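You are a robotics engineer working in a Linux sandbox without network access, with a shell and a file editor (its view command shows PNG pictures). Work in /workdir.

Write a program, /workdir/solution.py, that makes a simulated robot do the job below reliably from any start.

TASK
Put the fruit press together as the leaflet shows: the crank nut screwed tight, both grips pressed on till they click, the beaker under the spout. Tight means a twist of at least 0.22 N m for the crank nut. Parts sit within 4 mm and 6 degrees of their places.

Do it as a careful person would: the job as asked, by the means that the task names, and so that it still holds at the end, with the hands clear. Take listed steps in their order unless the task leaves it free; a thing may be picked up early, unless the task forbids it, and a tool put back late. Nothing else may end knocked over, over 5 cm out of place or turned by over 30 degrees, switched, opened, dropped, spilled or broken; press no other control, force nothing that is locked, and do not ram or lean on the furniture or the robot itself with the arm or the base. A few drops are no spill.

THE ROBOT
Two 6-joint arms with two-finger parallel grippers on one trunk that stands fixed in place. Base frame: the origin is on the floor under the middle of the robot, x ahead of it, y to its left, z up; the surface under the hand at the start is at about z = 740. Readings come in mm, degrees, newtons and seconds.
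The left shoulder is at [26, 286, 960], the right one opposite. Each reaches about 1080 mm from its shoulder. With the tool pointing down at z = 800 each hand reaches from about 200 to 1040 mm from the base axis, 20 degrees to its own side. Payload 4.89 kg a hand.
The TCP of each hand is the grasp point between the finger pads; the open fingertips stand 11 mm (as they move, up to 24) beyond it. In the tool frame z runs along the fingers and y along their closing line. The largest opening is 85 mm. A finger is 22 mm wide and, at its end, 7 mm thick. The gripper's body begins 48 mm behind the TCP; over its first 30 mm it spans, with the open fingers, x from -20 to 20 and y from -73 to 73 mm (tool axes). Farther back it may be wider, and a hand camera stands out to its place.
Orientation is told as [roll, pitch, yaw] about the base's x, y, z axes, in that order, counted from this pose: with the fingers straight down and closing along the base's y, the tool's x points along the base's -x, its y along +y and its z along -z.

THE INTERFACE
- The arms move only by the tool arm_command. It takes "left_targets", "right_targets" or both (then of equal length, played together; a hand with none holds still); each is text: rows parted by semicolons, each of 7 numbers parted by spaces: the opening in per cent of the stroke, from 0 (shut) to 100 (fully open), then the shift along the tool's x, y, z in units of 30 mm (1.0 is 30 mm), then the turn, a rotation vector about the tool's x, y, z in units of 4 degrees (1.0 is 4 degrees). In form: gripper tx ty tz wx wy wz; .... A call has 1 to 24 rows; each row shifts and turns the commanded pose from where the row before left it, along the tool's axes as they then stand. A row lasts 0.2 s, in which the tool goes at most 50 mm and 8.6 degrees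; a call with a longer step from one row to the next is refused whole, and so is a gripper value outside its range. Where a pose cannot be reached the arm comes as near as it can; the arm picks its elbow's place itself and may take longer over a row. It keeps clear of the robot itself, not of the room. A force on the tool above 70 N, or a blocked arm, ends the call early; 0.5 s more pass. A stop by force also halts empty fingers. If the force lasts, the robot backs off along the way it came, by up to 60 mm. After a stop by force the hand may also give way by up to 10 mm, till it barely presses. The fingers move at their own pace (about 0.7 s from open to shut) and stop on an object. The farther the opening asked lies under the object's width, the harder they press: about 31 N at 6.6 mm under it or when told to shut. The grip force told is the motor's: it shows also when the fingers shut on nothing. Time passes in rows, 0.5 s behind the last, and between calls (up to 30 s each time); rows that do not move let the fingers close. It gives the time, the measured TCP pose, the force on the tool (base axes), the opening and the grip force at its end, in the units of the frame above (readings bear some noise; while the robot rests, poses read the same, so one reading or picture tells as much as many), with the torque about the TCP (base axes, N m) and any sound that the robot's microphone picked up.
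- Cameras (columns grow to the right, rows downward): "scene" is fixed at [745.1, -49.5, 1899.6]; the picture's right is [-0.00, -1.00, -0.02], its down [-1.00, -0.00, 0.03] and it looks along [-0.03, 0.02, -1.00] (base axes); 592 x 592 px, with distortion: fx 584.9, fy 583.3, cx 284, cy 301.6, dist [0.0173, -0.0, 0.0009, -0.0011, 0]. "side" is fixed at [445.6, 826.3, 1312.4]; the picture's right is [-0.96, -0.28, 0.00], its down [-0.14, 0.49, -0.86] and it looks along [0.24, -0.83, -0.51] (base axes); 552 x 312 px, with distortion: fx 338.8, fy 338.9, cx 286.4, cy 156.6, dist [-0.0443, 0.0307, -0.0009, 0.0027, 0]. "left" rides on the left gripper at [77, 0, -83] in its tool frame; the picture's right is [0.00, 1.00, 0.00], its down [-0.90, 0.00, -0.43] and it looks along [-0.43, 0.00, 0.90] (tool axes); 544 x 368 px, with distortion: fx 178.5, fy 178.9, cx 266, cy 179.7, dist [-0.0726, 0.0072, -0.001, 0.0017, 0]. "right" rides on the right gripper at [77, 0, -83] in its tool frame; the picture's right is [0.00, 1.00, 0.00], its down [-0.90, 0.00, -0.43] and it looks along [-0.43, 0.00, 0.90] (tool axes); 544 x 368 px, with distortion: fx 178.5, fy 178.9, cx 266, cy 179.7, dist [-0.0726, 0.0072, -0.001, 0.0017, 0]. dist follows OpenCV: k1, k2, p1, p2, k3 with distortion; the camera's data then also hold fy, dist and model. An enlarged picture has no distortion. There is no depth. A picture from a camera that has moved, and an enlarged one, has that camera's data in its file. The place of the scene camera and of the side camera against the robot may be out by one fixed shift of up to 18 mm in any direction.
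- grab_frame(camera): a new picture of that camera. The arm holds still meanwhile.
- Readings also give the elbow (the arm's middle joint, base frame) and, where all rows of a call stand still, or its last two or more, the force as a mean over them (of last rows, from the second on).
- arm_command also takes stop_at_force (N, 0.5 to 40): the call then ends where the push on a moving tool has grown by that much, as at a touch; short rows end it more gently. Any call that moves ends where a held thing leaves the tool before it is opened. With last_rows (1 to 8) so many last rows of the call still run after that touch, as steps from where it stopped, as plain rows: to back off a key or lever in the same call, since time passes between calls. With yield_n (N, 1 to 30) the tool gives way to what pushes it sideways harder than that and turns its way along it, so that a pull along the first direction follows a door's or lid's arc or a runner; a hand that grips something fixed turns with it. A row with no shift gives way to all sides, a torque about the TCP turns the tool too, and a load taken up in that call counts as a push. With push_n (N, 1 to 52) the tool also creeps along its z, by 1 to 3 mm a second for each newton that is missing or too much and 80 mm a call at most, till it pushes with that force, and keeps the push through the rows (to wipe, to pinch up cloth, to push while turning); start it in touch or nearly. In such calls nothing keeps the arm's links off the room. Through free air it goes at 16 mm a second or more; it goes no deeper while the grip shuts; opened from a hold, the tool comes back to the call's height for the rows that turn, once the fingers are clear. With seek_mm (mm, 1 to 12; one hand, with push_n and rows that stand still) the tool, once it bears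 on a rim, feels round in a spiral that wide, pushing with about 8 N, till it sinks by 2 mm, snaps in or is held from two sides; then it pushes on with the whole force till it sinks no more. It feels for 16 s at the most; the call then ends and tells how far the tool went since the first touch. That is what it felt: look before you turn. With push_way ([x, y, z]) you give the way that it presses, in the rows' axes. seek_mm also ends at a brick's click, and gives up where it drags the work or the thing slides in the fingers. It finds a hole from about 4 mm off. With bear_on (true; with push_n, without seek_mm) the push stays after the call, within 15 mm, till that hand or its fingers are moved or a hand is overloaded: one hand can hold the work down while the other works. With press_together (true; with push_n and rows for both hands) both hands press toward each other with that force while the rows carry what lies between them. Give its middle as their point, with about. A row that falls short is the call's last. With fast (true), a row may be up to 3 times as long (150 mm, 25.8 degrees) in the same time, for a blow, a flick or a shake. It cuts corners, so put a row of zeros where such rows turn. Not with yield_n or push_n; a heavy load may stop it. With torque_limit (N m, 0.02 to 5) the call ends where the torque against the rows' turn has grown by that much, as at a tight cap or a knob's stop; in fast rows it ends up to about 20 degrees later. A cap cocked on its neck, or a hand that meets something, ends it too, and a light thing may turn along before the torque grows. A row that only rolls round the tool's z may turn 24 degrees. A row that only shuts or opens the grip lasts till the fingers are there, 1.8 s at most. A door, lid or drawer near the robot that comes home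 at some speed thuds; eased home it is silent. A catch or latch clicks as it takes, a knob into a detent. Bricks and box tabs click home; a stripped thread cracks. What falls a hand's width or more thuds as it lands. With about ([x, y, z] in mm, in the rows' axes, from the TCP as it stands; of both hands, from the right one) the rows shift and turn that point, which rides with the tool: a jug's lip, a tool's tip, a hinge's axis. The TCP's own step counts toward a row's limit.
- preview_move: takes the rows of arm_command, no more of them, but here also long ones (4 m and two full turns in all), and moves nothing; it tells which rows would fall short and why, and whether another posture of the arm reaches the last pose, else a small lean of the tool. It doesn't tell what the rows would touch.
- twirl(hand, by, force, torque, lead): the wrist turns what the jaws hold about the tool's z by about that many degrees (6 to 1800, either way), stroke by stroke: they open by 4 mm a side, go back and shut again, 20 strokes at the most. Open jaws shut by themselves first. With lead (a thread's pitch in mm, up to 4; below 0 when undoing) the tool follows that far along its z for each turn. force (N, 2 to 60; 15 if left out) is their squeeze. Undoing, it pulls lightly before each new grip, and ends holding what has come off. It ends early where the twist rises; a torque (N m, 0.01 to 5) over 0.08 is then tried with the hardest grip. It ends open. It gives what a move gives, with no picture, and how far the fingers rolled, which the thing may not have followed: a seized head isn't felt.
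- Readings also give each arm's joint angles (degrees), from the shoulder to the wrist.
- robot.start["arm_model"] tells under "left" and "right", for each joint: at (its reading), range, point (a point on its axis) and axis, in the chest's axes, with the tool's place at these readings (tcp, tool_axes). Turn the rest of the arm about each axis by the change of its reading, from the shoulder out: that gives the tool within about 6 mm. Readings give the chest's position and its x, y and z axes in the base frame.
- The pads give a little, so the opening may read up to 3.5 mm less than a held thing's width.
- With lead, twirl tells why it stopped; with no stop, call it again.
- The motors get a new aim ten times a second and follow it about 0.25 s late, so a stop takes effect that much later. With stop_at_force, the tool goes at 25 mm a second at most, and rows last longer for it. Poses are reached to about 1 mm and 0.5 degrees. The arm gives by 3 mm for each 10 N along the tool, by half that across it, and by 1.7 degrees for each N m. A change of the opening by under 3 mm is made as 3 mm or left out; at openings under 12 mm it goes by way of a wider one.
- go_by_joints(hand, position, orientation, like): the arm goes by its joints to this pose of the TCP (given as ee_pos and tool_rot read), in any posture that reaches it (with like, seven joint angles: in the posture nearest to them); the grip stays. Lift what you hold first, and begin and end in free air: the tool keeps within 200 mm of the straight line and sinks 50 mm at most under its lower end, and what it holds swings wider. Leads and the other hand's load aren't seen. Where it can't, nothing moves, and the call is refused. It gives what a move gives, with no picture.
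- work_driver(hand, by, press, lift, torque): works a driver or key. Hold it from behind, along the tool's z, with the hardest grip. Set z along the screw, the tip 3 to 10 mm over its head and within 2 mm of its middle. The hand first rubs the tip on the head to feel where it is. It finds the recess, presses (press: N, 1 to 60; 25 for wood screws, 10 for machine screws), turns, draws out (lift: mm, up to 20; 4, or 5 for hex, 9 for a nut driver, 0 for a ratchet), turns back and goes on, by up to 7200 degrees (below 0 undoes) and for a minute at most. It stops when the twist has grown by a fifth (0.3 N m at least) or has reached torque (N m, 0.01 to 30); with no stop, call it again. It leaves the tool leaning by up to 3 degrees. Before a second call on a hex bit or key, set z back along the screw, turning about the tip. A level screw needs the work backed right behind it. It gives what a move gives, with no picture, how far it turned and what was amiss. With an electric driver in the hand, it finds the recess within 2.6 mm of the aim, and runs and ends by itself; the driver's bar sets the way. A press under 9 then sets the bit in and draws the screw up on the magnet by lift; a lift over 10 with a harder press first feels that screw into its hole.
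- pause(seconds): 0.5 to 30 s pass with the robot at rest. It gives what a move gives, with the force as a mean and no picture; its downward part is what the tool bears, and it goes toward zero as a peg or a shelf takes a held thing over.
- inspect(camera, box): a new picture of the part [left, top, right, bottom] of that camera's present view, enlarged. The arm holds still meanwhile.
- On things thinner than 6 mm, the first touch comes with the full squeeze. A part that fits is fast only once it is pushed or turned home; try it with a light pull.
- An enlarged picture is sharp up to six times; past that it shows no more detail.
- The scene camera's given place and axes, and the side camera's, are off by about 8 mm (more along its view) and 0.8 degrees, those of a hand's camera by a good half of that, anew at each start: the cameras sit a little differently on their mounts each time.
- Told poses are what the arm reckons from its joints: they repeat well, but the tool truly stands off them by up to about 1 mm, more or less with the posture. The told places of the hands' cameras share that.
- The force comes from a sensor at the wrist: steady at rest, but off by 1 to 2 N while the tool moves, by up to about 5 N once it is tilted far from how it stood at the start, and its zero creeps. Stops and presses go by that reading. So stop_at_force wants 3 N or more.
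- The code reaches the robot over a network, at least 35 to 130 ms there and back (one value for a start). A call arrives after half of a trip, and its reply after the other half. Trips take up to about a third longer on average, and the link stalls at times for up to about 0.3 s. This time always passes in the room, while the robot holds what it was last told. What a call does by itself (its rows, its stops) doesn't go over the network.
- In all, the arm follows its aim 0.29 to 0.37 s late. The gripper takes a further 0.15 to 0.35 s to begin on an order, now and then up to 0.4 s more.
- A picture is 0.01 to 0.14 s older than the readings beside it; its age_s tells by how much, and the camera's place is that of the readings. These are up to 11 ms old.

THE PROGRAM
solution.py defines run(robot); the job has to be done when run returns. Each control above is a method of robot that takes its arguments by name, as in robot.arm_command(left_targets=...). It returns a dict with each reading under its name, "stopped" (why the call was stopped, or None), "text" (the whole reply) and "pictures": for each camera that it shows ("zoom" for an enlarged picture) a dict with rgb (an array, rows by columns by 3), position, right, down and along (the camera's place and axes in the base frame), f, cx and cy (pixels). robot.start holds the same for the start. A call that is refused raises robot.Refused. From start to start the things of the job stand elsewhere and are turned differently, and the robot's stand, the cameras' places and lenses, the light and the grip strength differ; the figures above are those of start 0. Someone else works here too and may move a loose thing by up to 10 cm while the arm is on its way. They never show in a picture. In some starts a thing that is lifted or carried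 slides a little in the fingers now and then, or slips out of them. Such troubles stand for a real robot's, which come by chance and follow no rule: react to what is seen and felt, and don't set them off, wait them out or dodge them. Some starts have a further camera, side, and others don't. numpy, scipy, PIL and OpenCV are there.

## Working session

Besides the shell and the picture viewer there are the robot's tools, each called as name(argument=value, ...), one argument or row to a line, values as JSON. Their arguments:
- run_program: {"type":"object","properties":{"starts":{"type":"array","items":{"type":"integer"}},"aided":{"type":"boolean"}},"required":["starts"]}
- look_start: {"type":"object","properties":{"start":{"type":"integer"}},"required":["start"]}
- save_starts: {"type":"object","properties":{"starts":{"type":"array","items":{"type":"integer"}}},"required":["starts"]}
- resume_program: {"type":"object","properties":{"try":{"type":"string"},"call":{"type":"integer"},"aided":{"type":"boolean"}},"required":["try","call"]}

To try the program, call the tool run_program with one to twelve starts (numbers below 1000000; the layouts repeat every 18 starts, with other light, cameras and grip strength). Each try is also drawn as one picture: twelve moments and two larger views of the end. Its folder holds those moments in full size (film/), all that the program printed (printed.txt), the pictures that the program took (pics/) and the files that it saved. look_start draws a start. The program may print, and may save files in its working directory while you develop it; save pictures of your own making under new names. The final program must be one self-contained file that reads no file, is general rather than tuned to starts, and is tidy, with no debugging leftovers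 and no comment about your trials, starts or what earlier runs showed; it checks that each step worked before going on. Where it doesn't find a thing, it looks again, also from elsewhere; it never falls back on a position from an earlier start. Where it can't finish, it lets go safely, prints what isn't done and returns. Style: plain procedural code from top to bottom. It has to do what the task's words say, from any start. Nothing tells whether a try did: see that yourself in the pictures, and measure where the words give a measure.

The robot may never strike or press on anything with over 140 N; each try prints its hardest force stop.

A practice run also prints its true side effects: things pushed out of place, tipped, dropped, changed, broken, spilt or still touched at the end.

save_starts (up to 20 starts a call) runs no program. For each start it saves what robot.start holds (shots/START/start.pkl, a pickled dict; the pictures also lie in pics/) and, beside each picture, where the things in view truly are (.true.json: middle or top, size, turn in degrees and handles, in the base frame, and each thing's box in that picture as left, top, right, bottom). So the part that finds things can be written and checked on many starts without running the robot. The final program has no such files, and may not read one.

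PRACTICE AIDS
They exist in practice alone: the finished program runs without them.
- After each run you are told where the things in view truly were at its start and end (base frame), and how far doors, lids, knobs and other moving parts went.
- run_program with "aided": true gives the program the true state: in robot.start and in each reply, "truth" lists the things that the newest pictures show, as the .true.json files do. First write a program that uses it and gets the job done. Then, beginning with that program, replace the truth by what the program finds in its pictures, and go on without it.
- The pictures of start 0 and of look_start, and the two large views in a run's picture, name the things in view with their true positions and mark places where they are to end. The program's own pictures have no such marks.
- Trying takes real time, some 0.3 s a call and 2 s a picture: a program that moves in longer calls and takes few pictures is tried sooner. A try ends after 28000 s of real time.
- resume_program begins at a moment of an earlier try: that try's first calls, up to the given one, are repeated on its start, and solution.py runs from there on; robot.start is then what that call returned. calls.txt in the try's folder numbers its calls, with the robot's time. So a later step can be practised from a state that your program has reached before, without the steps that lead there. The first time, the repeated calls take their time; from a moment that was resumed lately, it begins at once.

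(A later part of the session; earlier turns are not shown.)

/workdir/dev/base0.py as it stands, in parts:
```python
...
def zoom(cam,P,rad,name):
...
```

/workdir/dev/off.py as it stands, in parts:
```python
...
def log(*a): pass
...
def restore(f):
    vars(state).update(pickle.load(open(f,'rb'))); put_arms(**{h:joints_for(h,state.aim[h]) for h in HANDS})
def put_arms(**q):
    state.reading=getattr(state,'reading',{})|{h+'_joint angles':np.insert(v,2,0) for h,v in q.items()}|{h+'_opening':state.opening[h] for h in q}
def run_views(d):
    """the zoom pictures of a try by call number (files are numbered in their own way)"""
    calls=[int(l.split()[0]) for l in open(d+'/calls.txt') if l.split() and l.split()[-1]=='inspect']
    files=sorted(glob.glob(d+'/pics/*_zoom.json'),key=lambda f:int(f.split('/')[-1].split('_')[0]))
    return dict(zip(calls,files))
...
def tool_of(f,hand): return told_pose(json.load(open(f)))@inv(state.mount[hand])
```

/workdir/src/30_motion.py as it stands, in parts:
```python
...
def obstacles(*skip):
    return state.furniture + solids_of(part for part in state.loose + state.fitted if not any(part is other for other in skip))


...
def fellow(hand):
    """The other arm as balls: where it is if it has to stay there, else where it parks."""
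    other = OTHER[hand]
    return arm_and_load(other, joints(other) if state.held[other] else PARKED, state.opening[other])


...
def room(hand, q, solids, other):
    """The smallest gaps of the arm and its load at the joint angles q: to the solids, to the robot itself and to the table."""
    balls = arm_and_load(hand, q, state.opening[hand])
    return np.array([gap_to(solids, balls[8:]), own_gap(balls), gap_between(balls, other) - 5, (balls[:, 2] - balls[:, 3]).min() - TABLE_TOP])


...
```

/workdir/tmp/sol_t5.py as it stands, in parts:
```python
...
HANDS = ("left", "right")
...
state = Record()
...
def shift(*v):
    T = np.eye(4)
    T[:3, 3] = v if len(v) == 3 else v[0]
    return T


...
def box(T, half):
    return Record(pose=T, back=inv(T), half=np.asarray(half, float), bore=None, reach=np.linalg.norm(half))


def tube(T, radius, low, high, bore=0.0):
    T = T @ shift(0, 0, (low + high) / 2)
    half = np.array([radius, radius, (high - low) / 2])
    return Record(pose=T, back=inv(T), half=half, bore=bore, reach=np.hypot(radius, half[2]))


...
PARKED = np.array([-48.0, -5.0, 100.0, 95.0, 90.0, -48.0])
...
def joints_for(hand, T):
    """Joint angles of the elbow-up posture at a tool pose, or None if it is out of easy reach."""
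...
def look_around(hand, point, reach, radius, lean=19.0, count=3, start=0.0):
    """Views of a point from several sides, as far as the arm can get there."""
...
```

```bash
cd /workdir; for s in 40 44; do echo "== $s"; n=$(grep -n SETBACK runs/019_start$s/log.txt | tail -14 | head -1 | cut -d: -f1); tail -n +$((n-12)) runs/019_start$s/log.txt | grep -v "anchor\|TRUTH" | head -52 | cut -c1-170; done
```

```text
== 40
981#543   held right stave [71. 72. 62. 57. 56.] [ 0.4  0.1  2.6  0.2 -0.2 -0. ] 2.7
990#547   feel right 12.5 [-0.6, 1.2, 1.3] [  0.2  -0.  -12.5   0.2  -0.3   0. ]
990#547   set True 0.5 [-0.6, 1.2, 1.3]
993#553   sight stave [61. 63.] [-0.   0.4 -1.1 -0.6  0.1  1.5]
993#553 STEP 13 cpu 146
1000#559 update [558.4 498.8 765.5] 95 3 1 st37
1000#559 pick stave left [560.  477.2 776.3] size 10 24 cost 4.3 tilt 4 False
1009#562   last look 0.22 0.8 71
1009#562 SETBACK the stave has moved
1019#569 update [560.  477.2 776.3] 95 3 1 st36
1019#569 pick stave left [560.4 471.6 764.7] size 10 24 cost 15.6 tilt 25 False
1027#572   last look 0.57 1.2 56
1031#574   shut 0.0 23.8 [-0.2, 1.1, 0.8]
1032#575 SETBACK the fingers did not close on the stave
1043#582 update [560.7 471.3 765.3] 95 3 1 st33
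1043#582 pick stave left [557.8 486.7 771.2] size 10 24 cost 22.7 tilt 38 False
1052#585   last look 0.1 0.3 65
1057#587   shut 0.0 23.1 [0.5, -0.5, -0.5]
1058#588 SETBACK the fingers did not close on the stave
1069#595 update [557.8 486.7 771.2] 95 3 1 st32
1069#595 SETBACK the stave is gone from its place
1077#601 update [632.7 492.3 765.6] 95 3 1 st40
1077#601 SETBACK the stave is gone from its place
1085#607 update [562.6 487.  771.5] 95 3 1 st34
1085#607 pick stave left [558.3 490.  775.4] size 10 24 cost 5.0 tilt 16 False
1092#610   last look 0.2 0.3 69
1092#610 SETBACK the stave has moved
1103#617 update [558.3 490.  775.4] 95 3 1 st31
1103#617 pick stave left [566.2 466.7 780.6] size 10 24 cost 4.0 tilt 15 False
1112#620   last look 0.22 0.7 44
1112#620 SETBACK the stave has moved
1122#627 update [566.2 466.7 780.6] 95 3 1 st32
1122#627 pick stave left [566.5 468.1 780.9] size 10 24 cost 11.4 tilt 12 False
1131#630   last look 0.3 0.5 73
1135#632   shut 0.0 22.9 [-1.1, 0.6, 0.4]
1136#633 SETBACK the fingers did not close on the stave
1148#640 update [566.4 467.9 780.6] 95 3 1 st33
1148#640 SETBACK the stave is gone from its place
1164#648 update [559.8 382.  769. ] 95 3 1 st40
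1164#648 pick stave left [559.8 382.2 769.6] size 10 24 cost 6.5 tilt 12 False
1172#651   last look 0.14 0.4 67
1172#651 SETBACK the stave has moved
1181#658 update [559.8 382.2 769.6] 95 3 1 
1181#658 SETBACK the stave is gone from its place
1188#666 update [559.8 382.2 770.7] 160 4 0 st36
1197#672 update [508.9 330.9 775.4] 95 3 1 st37
1197#672 SETBACK the stave is gone from its place
1206#678 update [559.7 429.  758.9] 95 3 1 st35
1206#678 pick stave left [552.7 468.5 788.5] size 31 45 cost 1.9 tilt 18 False
1216#681   last look 0.15 0.6 66
1216#681 SETBACK the stave has moved
1226#688 update [552.7 468.5 788.5] 95 3 1 st30
== 44
744#432   held right stave [78. 78. 62. 60. 49.] [ 0.4 -0.3  2.5  0.5  0.8 -0.1] 2.7
753#435   feel right 11.1 [-0.5, -0.2, 0.6] [ -2.9   0.1 -10.7  -0.1  -0.2  -0.1]
753#435   set True -0.9 [-0.5, -0.2, 0.6]
756#441   sight stave [77. 77.] [-0.1  0.7  0.6  0.5  0.3  1.5]
756#441 STEP 11 cpu 118
774#449 update [666.9 286.5 756.7] 95 3 2 st79 be56
774#449 pick stave left [667.1 286.1 757.1] size 31 45 cost 16.4 tilt 20 False
782#452   last look 0.63 0.2 66
784#453   feel left 4.7 [-1.0, 0.0, 2.0] [ 0.3 -0.1 -4.7  0.1  0.2  0.1]
784#453 SETBACK the fingers met something on their way in
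796#460 update [667.1 286.  756.9] 95 3 2 st72 be56
796#460 pick stave left [666.9 286.1 756.9] size 31 45 cost 23.6 tilt 19 False
803#463   last look 0.62 0.3 66
806#464   feel left 7.9 [-0.3, -0.4, -0.3] [ 0.6  0.1 -7.9 -0.1 -0.2 -0. ]
806#464 SETBACK the fingers met something on their way in
816#471 update [667.  286.1 756.7] 95 3 2 st77 be57
816#471 pick stave left [667.1 286.5 756.4] size 31 45 cost 33.1 tilt 20 False
822#474   last look 0.68 0.2 66
825#475   feel left 5.0 [-0.5, -0.7, 0.6] [ 0.4 -0.4 -5.  -0.1 -0.1 -0.2]
825#475 SETBACK the fingers met something on their way in
838#482 update [667.1 286.6 756.5] 95 3 2 st80 be57
838#482 pick stave left [667.2 286.  756.4] size 31 45 cost 39.1 tilt 19 False
844#485   last look 0.67 0.1 66
847#486   feel left 7.8 [-0.8, -0.6, 0.5] [-0.1  0.2 -7.8 -0.1  0.   0.2]
847#486 SETBACK the fingers met something on their way in
857#493 update [667.2 285.9 756.4] 95 3 2 st75 be55
857#493 pick stave left [667.2 286.1 756.6] size 31 45 cost 47.0 tilt 20 False
864#496   last look 0.64 0.0 66
867#497   feel left 5.4 [-1.0, -0.5, 0.3] [ 0.3  0.5 -5.4  0.1  0.2 -0.1]
867#497 SETBACK the fingers met something on their way in
879#504 update [667.2 286.1 756.5] 95 3 2 st78 be55
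879#504 pick stave left [667.5 286.  756.8] size 31 40 cost 54.3 tilt 20 False
886#507   last look 0.65 0.3 66
889#508   feel left 8.1 [-1.0, -0.4, 0.3] [-0.2 -1.3 -8.  -0.   0.1 -0. ]
889#508 SETBACK the fingers met something on their way in
899#515 update [667.4 286.  756.8] 95 3 2 st78 be57
899#515 pick stave left [667.  286.6 756.9] size 31 45 cost 61.7 tilt 20 False
905#518   last look 0.66 0.3 66
907#519   feel left 5.6 [-1.1, -0.5, -0.6] [ 0.5  0.5 -5.6  0.   0.   0.2]
907#519 SETBACK the fingers met something on their way in
916#526 update [667.  286.6 756.6] 95 3 2 st81 be54
916#526 pick stave left [667.1 286.3 756.1] size 31 45 cost 70.7 tilt 20 False
923#529   last look 0.69 0.4 66
926#530   feel left 5.4 [-1.2, -0.9, 0.3] [-0.3  0.4 -5.4  0.2  0.1 -0.2]
926#530 SETBACK the fingers met something on their way in
936#537 update [667.1 286.4 756.2] 95 3 2 st78 be55
936#537 pick stave left [666.8 286.2 757. ] size 31 45 cost 76.3 tilt 20 False
942#540   last look 0.68 0.4 66
945#541   feel left 5.2 [-0.6, -0.5, 0.4] [-0.1 -0.5 -5.2  0.1 -0.2 -0. ]
945#541 SETBACK the fingers met something on their way in
956#548 update [666.8 286.3 757.1] 95 3 2 st73 be57
956#548 pick stave left [667.2 286.3 756.9] size 31 45 cost 84.5 tilt 20 False
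```

```bash
cd /workdir && grep "SETBACK\|shove\|follow\|put down" runs/019_start{38,39,41,43,52}/log.txt | cut -c6-150; echo; grep -v "anchor\|TRUTH\|sight\|held\|STEP\|set True\|last look" runs/019_start40/log.txt | sed -n '1,3p;/^[6-9][0-9][0-9]#/p' | cut -c1-150 | head -40; ls runs/019_start40/*.jpg | tail -22 | tr '\n' ' '
```

```text
019_start38/log.txt:102#63 SETBACK the right arm did not arrive (None)
019_start38/log.txt:354#209 SETBACK the block has moved
019_start38/log.txt:402#243 SETBACK the block is gone from its place
019_start38/log.txt:531#320 SETBACK the stave does not find its place
019_start39/log.txt:172#92 SETBACK a part slipped out of the fingers
019_start39/log.txt:311#170 SETBACK a part slipped out of the fingers
019_start39/log.txt:326#180 SETBACK the block has moved
019_start39/log.txt:920#502 SETBACK the fingers did not close on the stave
019_start39/log.txt:1081#586 shove left [671.  317.7 779.2] [-1.8 47.8  0. ] [ 0.  0. -1.] -90 12.0
019_start39/log.txt:1095#590 SETBACK the stave cannot be grasped
019_start39/log.txt:1536#763 SETBACK the grip is not to be seen well in the fingers
019_start41/log.txt:279#172 SETBACK the block has moved
019_start41/log.txt:287#179 SETBACK the block is gone from its place
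019_start52/log.txt:654#388 SETBACK the stave has moved
019_start52/log.txt:677#398 SETBACK the stave has moved
019_start52/log.txt:857#487 SETBACK the stave has moved

106#78 bench scene [764. 128. 752.] 0.39556436541776874 0.5947109664451843 40 [750.1 130.2 750.7] 179.9321404476192
106#78 update [700.  130.5 750.9] 700 40 0 bl70 ho69 bl69 gr68 pl66 di64 gr63 cr62 wa62 be57 st68 st66 st65 st65 st66 st63 st63 st63 st61 st58
149#84 update [751.3 -88.  760.6] 95 3 1 di62
611#356 update [530.7 371.3 765.5] 95 3 1 st57
611#356 pick stave left [530.6 371.1 765.5] size 31 45 cost 5.4 tilt 4 False
622#361   shut 31.3 29.1 [-0.1, 0.8, 0.4]
638#369   taken 10.0 [-0.3, 5.9, 0.9] [-0.55, 0.14, 0.22]
662#381   feel right 13.4 [-0.4, 0.5, 0.9] [  0.7  -0.2 -13.4  -0.1  -0.    0. ]
680#393 update [533.8 217.5 756.1] 95 3 1 st61
680#393 pick stave left [533.8 217.4 756.6] size 31 45 cost 6.8 tilt 1 False
693#398   shut 30.8 28.7 [-0.4, 0.8, 1.8]
718#408   taken 10.0 [-0.5, 3.8, 0.9] [-0.49, -0.04, 0.16]
749#427   feel right 11.9 [0.5, -1.0, 2.0] [  4.1   0.6 -11.2   0.4  -0.4  -0. ]
773#441 update [731.  291.5 756.3] 95 3 2 st71 st67
773#441 pick stave left [731.5 291.2 757. ] size 31 45 cost 7.5 tilt 0 False
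790#446   shut 31.3 29.0 [0.3, -0.1, 0.7]
810#455   taken 10.0 [-0.1, 3.5, 1.5] [-0.5, 0.04, -0.04]
834#467   feel right 23.0 [1.1, 1.1, 0.2] [ -0.9   0.7 -22.9   0.3   0.2   0.2]
836#468   bore {} 4.1 [-0.4  0.9 -4.1  0.5  0.4  0.4]
859#482 update [690.4 333.2 756.5] 95 3 1 st78
859#482 pick stave left [689.9 333.3 757.1] size 31 45 cost 7.0 tilt 0 False
873#487   shut 30.8 29.2 [0.2, 0.8, 0.6]
892#498   taken 10.0 [-1.5, 3.7, 1.4] [-0.52, -0.08, -0.1]
902#502 SETBACK a part slipped out of the fingers
914#509 update [529.7 526.9 758.1] 95 3 1 st75 st32
914#509 pick stave left [570.6 506.5 768.1] size 10 24 cost 9.6 tilt 48 False
928#514   shut 0.0 23.1 [-0.8, 0.3, 1.2]
930#515 SETBACK the fingers did not close on the stave
941#522 update [529.  526.7 756.3] 95 3 2 st64 st38
941#522 pick stave left [529.3 526.8 757.1] size 31 45 cost 10.8 tilt 3 False
955#527   shut 31.3 28.6 [-0.2, 0.6, 0.4]
970#535   taken 10.0 [0.6, 2.2, 0.2] [-0.26, 0.14, -0.27]
990#547   feel right 12.5 [-0.6, 1.2, 1.3] [  0.2  -0.  -12.5   0.2  -0.3   0. ]
runs/019_start40/v0424_held.jpg runs/019_start40/v0433_sight.jpg runs/019_start40/v0444_last.jpg runs/019_start40/v0452_held.jpg runs/019_start40/v0464_held.jpg runs/019_start40/v0474_sight.jpg runs/019_start40/v0485_last.jpg runs/019_start40/v0492_held.jpg runs/019_start40/v0495_held.jpg runs/019_start40/v0512_last.jpg runs/019_start40/v0525_last.jpg runs/019_start40/v0532_held.jpg runs/019_start40/v0543_held.jpg runs/019_start40/v0553_sight.jpg runs/019_start40/v0562_last.jpg runs/019_start40/v0572_last.jpg runs/019_start40/v0585_last.jpg runs/019_start40/v0610_last.jpg runs/019_start40/v0620_last.jpg runs/019_start40/v0630_last.jpg runs/019_start40/v0651_last.jpg runs/019_start40/v0681_last.jpg 
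```

```bash
cd /workdir && for s in 45 50; do echo "== $s"; grep -v "anchor\|TRUTH\|sight\|set True\|last look" runs/019_start$s/log.txt | tac | sed '/STEP/q' | tac | cut -c1-160 | head -48; done
```

```text
== 45
1013#563 STEP 12 cpu 154
1030#571 update [261.  243.7 767.7] 95 3 1 st31
1030#571 pick stave left [264.8 309.9 766.2] size 10 24 cost 8.0 tilt 21 False
1044#576   shut 0.0 22.4 [-0.3, 1.1, 0.8]
1046#577 SETBACK the fingers did not close on the stave
1056#584 update [264.9 310.1 765.4] 95 3 1 st36
1056#584 SETBACK the stave is gone from its place
1065#590 update [196.3 315.3 778.7] 95 3 1 st35
1065#590 SETBACK the stave is gone from its place
1081#594 update [198.9 411.  776.6] 95 1 2 st43
1081#594 shove left [214.7 367.3 767.1] [  0.  117.9   0. ] [-0.6  0.  -0.8] -90 10.4
1101#598   feel left 5.1 [-0.9, 0.8, -0.2] [ 3.2  0.1 -3.9 -0.1 -0.2 -0.3]
1101#598 SETBACK the fingers met something beside the stave
1110#605 update [211.9 432.5 750.6] 95 3 1 st65 st33
1110#605 SETBACK the stave cannot be grasped
1123#611 update [256.9 381.2 762.7] 95 3 2 st57 st40
1123#611 pick stave left [259.  396.9 766.1] size 10 24 cost 15.9 tilt 30 False
1135#616   shut 0.0 22.1 [0.0, 0.7, -0.2]
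1136#617 SETBACK the fingers did not close on the stave
1147#624 update [258.9 397.  766.4] 95 3 2 st70 st41
1147#624 pick stave left [206.7 431.1 772.5] size 10 24 cost 6.0 tilt 30 False
1161#629   shut 0.0 22.4 [-0.3, 0.0, 0.2]
1162#630 SETBACK the fingers did not close on the stave
1173#637 update [206.6 431.2 772. ] 95 3 2 st72 st34
1173#637 pick stave left [254.1 385.6 780. ] size 31 45 cost 6.7 tilt 39 False
1182#640 SETBACK the stave has moved
1195#647 update [254.1 385.6 780. ] 95 3 2 st67 st35
1195#647 SETBACK the stave is gone from its place
1204#653 update [330.4 391.5 767.6] 95 3 1 st45
1204#653 pick stave left [333.1 324.8 770.4] size 10 24 cost 7.1 tilt 23 False
1220#659   shut 0.0 22.7 [0.3, 1.2, 0.5]
1222#660 SETBACK the fingers did not close on the stave
1232#667 update [333.1 324.8 770.2] 95 3 1 st32
1232#667 pick stave left [339.7 259.3 788.5] size 10 24 cost 1.3 tilt 2 False
1242#670 SETBACK the stave has moved
1253#677 update [339.7 259.3 788.5] 95 3 1 st38
1253#677 SETBACK the stave is gone from its place
1262#683 update [255.2 272.7 771. ] 95 3 1 st32
1262#683 pick stave left [265.3 268.3 778.9] size 10 24 cost 6.5 tilt 42 False
1272#686 SETBACK the stave has moved
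1282#693 update [265.3 268.3 778.9] 95 3 1 st32
1282#693 SETBACK the stave is gone from its place
1288#695 END cpu 218
== 50
929#494 STEP 12 cpu 162
940#500 update [369.1 369.  757.1] 95 3 1 st69
940#500 pick stave left [369.3 368.5 757.3] size 31 40 cost 15.1 tilt 39 False
949#505     reply arm_command ['stopped in row 1 (left hand): the held thing left the tool; the commanded pose is now the measured one'] ['stopped', 'text', 'st
950#505 SETBACK a part slipped out of the fingers
966#512 update [411.  -93.4 755.5] 95 3 1 st60
966#512 pick stave right [410.9 -92.6 756.2] size 31 45 cost 11.9 tilt 39 False
980#517   shut 31.3 25.7 [-0.3, 1.0, -0.6]
1001#524   held right stave [79. 79. 69. 78. 56.] [-0.8 -0.4 -0.8 -0.2  0.3 -0.2] 0.9
1006#527   taken 9.9 [0.8, 1.1, -3.3] [-0.39, 0.28, 0.03]
1016#532 SETBACK a call was refused (row 1 steps farther than a row can; nothing moved)
1018#535 SETBACK a call was refused (row 1 steps farther than a row can; nothing moved)
1020#538 SETBACK a call was refused (row 1 steps farther than a row can; nothing moved)
1022#539 put down left stave [ 400.6 -149.7  751. ]
1036#542   feel left 21.0 [0.5, 0.1, -0.8] [  0.3   0.5 -21.   -0.4  -0.1  -0.2]
1048#547 SETBACK a call was refused (row 1 steps farther than a row can; nothing moved)
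1048#548 SETBACK a call was refused (row 1 steps farther than a row can; nothing moved)
1048#549 SETBACK a call was refused (row 1 steps farther than a row can; nothing moved)
1048#550 SETBACK a call was refused (row 1 steps farther than a row can; nothing moved)
1048#551 SETBACK a call was refused (row 1 steps farther than a row can; nothing moved)
1048#552 SETBACK a call was refused (row 1 steps farther than a row can; nothing moved)
1048#553 SETBACK a call was refused (row 1 steps farther than a row can; nothing moved)
1048#554 SETBACK a call was refused (row 1 steps farther than a row can; nothing moved)
1048#555 SETBACK a call was refused (row 1 steps farther than a row can; nothing moved)
1048#556 SETBACK a call was refused (row 1 steps farther than a row can; nothing moved)
1065#558 SETBACK a call was refused (row 1 steps farther than a row can; nothing moved)
1065#559 SETBACK a call was refused (row 1 steps farther than a row can; nothing moved)
1065#560 SETBACK a call was refused (row 1 steps farther than a row can; nothing moved)
1065#560 END cpu 197
```

```bash
cd /workdir && export OMP_NUM_THREADS=1; grep -n "SETBACK\|update\|shove\| pick \|shut" runs/019_start45/log.txt | awk -F: '$1<175' | grep -B4 -A2 "SETBACK" | cut -c1-150 | head -40; head -3 runs/019_start45/log.txt | cut -c1-200; python - <<'EOF'
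import re,glob,numpy as np
good=[];
for f in glob.glob('runs/01[039]_start*/log.txt'):
    L=open(f).read().split('\n')
    for i,l in enumerate(L):
        if ' pick stave' in l and 'update' in L[i-1]:
            nxt=[x for x in L[i+1:i+6] if 'shut' in x or 'SETBACK' in x]
            sc=[int(s) for s in re.findall(r'st(\d+)',L[i-1])]
            if nxt and 'shut' in nxt[0] and float(nxt[0].split()[2])>8: good.append(min(sc))
print(len(good),sorted(good)[:25])
print([re.findall(r'st(\d+)',l)[-2:] for f in glob.glob('runs/01[039]_start*/log.txt') for l in open(f) if ' 700 ' in l and 'update' in l])
EOF
cat dev/off.py | sed -n '1,200p' | grep -n "^def " ; sed -n '55,66p' runs/019_start38/calls.txt
```

```text
63:325#202   shut 30.7 27.7 [-0.4, 0.4, 3.7]
76:386#235 update [325.8 358.1 806.6] 95 3 1 st65
77:386#235 pick stave left [326.1 358.8 805.3] size 10 24 cost -10.3 tilt 17 True
79:398#240   shut 10.1 27.8 [-0.2, -0.4, 0.6]
85:430#253 SETBACK the stave does not find its place
96:463#276 update [246.3 121.8 763.9] 95 3 2 st71 st70
97:463#276 pick stave left [245.3 121.5 764.4] size 31 45 cost 6.7 tilt 14 False
--
115:547#320   shut 31.2 27.6 [-0.6, 0.0, 0.3]
128:616#354 update [260.9  77.6 755.8] 95 3 1 st73
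129:616#354 pick stave left [260.6  77.4 756.5] size 31 45 cost 7.0 tilt 2 False
131:629#359   shut 31.2 27.7 [0.5, -0.1, 0.0]
133:632#360 SETBACK a part slipped out of the fingers
134:649#368 update [ 387.4 -107.   756.4] 95 3 1 st69
135:649#368 pick stave right [ 387.5 -107.6  756.3] size 31 45 cost 8.7 tilt 5 False
137:662#373   shut 31.2 28.0 [0.1, -0.4, -0.2]
139:664#374 SETBACK a part slipped out of the fingers
140:679#382 update [399.2 143.6 797.2] 95 3 2 st71 st68
141:679#382 pick stave left [399.2 143.8 797.3] size 31 45 cost 9.0 tilt 12 False
143:695#387   shut 30.7 28.1 [0.0, -0.8, 0.5]
156:752#420 update [350.7 158.6 768.7] 95 3 1 st66 st61 st31
157:752#420 pick stave left [332.7 202.3 796.3] size 10 24 cost 0.3 tilt 52 True
159:762#423 SETBACK the stave has moved
160:775#430 update [260.6  81.6 756.3] 95 3 1 st82
161:775#430 pick stave left [260.8  81.5 756.7] size 31 45 cost 6.9 tilt 1 False
110#82 bench scene [460.  16. 752.] 0.3612370447517524 0.5917950454085426 42 [450.6  29.9 751.5] 179.76984755755882
110#82 update [400.9  30.4 750.7] 700 42 0 ho81 gr74 bl68 wa67 bl67 di65 cr65 pl63 gr59 be54 st73 st72 st70 st69 st67 st65 st62 st62 st58 st54
110#82 STEP 0 cpu 42
154 [34, 38, 39, 43, 46, 50, 54, 54, 55, 55, 56, 56, 56, 56, 57, 57, 57, 58, 58, 59, 59, 59, 59, 59, 60]
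[['63', '62'], ['67', '66'], ['66', '65'], ['68', '66'], ['66', '65'], ['67', '67'], ['66', '65'], ['66', '64'], ['63', '63'], ['59', '55'], ['63', '62'], ['56', '36'], ['58', '54'], ['59', '57'], ['66', '56'], ['62', '58'], ['66', '65'], ['57', '67'], ['65', '64'], ['58', '59'], ['61', '58'], ['58', '52'], ['64', '61'], ['57', '55'], ['62', '56'], ['56', '38'], ['62', '57'], ['61', '59']]
6:def log(*a): pass
7:def brief(p): return ''
8:def show(*a): pass
9:def scene(i):
14:def unpack(d):
16:def load(f): return [unpack(d) for d in pickle.load(open(f,'rb'))]
17:def truth(i):
22:def sheet(ims,out,cols=3,scale=1):
28:def old(f):
31:def dataset(d):
37:def edge_img(v):
39:def overlay(v,items,scale=2,solids=(),crop=None):
52:def tri(*obs):
55:def onplane(v,u,p0,n):
57:def fitdims(make,x0,views,its=(4,3,2,1.5,1,1,1),names=None):
72:def dsdir(i): return f'/workdir/runs/00{6 if i<12 else 7}_start{i}'
73:def cached(i):
81:def compare(parts,tr):
91:def plan(centre,r=130,px=380,mark=None,parts=None):
105:def restore(f):
107:def put_arms(**q):
109:def run_views(d):
114:def view_of(f,camera):
117:def tool_of(f,hand): return told_pose(json.load(open(f)))@inv(state.mount[hand])
55 86.9 s inspect
56 91.0 s arm_command
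57 91.0 s inspect
58 94.3 s arm_command
59 94.4 s inspect
60 96.4 s arm_command
61 96.5 s inspect
62 101.4 s arm_command
63 102.4 s arm_command
64 103.5 s arm_command
65 106.1 s arm_command
66 110.5 s arm_command
```

View /workdir/runs/019_start44/v0452_last.jpg

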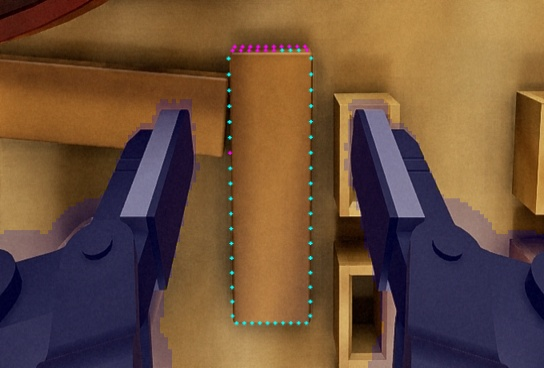

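```bash
cd /workdir && export OMP_NUM_THREADS=1; sed -n 2,3p runs/019_start44/log.txt | cut -c1-200; ls runs/019_start38/pics | sed -n '/^06[0-9]/p' | tr '\n' ' '; sed -n 105,120p dev/off.py; cat > tmp/q5.py <<'EOF'
exec(open('/workdir/dev/off.py').read())
restore('runs/019_start38/state00.pkl')
fs=sorted(glob.glob('runs/019_start38/pics/0[5-6]*zoom.json'))
for f in fs:
    T=tool_of(f,'right'); q=joints_for('right',T); print(f[-14:],T[:3,3].round(),T[:3,2].round(2),None if q is None else q.round())
EOF
python tmp/q5.py
```

```text
105#78 update [699.6 129.3 750.8] 700 40 0 ho80 pl76 wa71 bl68 di66 bl66 gr60 cr59 gr56 be50 st74 st67 st65 st66 st65 st62 st62 st61 st56 st36
105#78 STEP 0 cpu 49
061_zoom.json 061_zoom.png 064_zoom.json 064_zoom.png 066_zoom.json 066_zoom.png 069_zoom.json 069_zoom.png def restore(f):
    vars(state).update(pickle.load(open(f,'rb'))); put_arms(**{h:joints_for(h,state.aim[h]) for h in HANDS})
def put_arms(**q):
    state.reading=getattr(state,'reading',{})|{h+'_joint angles':np.insert(v,2,0) for h,v in q.items()}|{h+'_opening':state.opening[h] for h in q}
def run_views(d):
    """the zoom pictures of a try by call number (files are numbered in their own way)"""
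    calls=[int(l.split()[0]) for l in open(d+'/calls.txt') if l.split() and l.split()[-1]=='inspect']
    files=sorted(glob.glob(d+'/pics/*_zoom.json'),key=lambda f:int(f.split('/')[-1].split('_')[0]))
    return dict(zip(calls,files))
def view_of(f,camera):
    j=json.load(open(f)); rgb=cv2.imread(f[:-4]+'png')[:,:,::-1].copy()
    return seat(Record(camera=camera,told=told_pose(j),f=j['f'],centre=np.array([j['cx'],j['cy']]),rgb=rgb,body=np.zeros((0,4)),scale=1.5))
def tool_of(f,hand): return told_pose(json.load(open(f)))@inv(state.mount[hand])
/052_zoom.json [ 445.   61. 1024.] [ 0.57 -0.   -0.82] [ 48.  13. 107. 145. 115.  43.]
/054_zoom.json [ 497.  -87. 1102.] [ 0.02  0.43 -0.9 ] [ 12.  -2. 103. 108.  66. -25.]
/057_zoom.json [ 508.  141. 1035.] [ 0.06 -0.34 -0.94] [ 46.  40.  50.  78. 106.  76.]
/059_zoom.json [ 520.   24. 1047.] [-0.    0.14 -0.99] [ 29.  16.  87. 107.  83.  69.]
/061_zoom.json [ 491.   96. 1075.] [ 0.08 -0.14 -0.99] [42. 26. 68. 92. 99.  3.]
/064_zoom.json [ 433. -109. 1056.] [ 0.1  -0.   -0.99] [ 25.  -4. 109. 110.  93.  25.]
/066_zoom.json [ 512. -134. 1055.] [-0.16  0.06 -0.99] [ 15.   8.  93.  93.  84. -78.]
/069_zoom.json [ 484.   13. 1029.] [-0.05 -0.47 -0.88] [ 40.  29.  69.  77. 109. -76.]
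```

```bash
cd /workdir && export OMP_NUM_THREADS=1; cat > tmp/q5.py <<'EOF'
exec(open('/workdir/dev/off.py').read())
restore('runs/019_start38/state00.pkl')
V=run_views('runs/019_start38')
for c in (57,59,61):
    T=tool_of(V[c],'right'); q=joints_for('right',T); print(c,T[:3,3].round(),T[:3,2].round(2),q.round())
print(open('runs/019_start38/log.txt').read().split('\n')[1][:90])
put_arms(right=q,left=PARKED); state.loose=[]; state.opening={h:85 for h in HANDS}
for centre in ([452,32,752.],[460,28,752.],[464,20,752.]):
  centre=np.array(centre)
  state.furniture = [box(shift(centre - 50 * X), [220, 640, 115]), tube(shift(centre), 100, 0, 220), box(shift(centre + 330 * X), [170, 640, 290])]
  def travel(h,T):
    q=joints_for(h,T); print(T[:3,3].round(),q.round(),room(h,q,obstacles(),fellow(h)).round()); put_arms(right=q)
  def snap(*a): return 1
  for x,y in ((-180,410),(-180,130)): look_around('right',centre+[x,-y,30],370,150)
  break
EOF
python tmp/q5.py
```

```text
57 [ 433. -390. 1056.] [ 0.11  0.   -0.99] [-18. -23. 122. 105.  88. -18.]
59 [ 512. -413. 1054.] [-0.16  0.05 -0.99] [ -17.   -2.  103.   91.   90. -109.]
61 [ 484. -267. 1029.] [-0.05 -0.47 -0.88] [  16.    3.  105.   97.  116. -102.]
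217#146 bench left [452.  24. 752.] 0.34808920378594205 0.5789194591118424 42 [449.5  29.5
[ 245. -394.  991.] [-32. -53. 140.  85.  93. -61.] [111.  33. 397. 158.]
[ 316. -401. 1055.] [ -26.  -33.  124.   81.   91. -118.] [169.  75. 418. 158.]
[ 372. -304. 1030.] [  6.  -7. 111.  79. 103.  13.] [135. 151. 477. 158.]
[ 230. -126. 1055.] [ 36. -31. 128. 107.  89.  65.] [147. 154. 317. 158.]
[ 372. -171. 1030.] [  7.  -7. 112.  84.  72.   0.] [ 91. 172. 417. 158.]
[ 372.  -24. 1030.] [36. 17. 84. 74. 89. 39.] [ 30. 151. 259. 158.]
```

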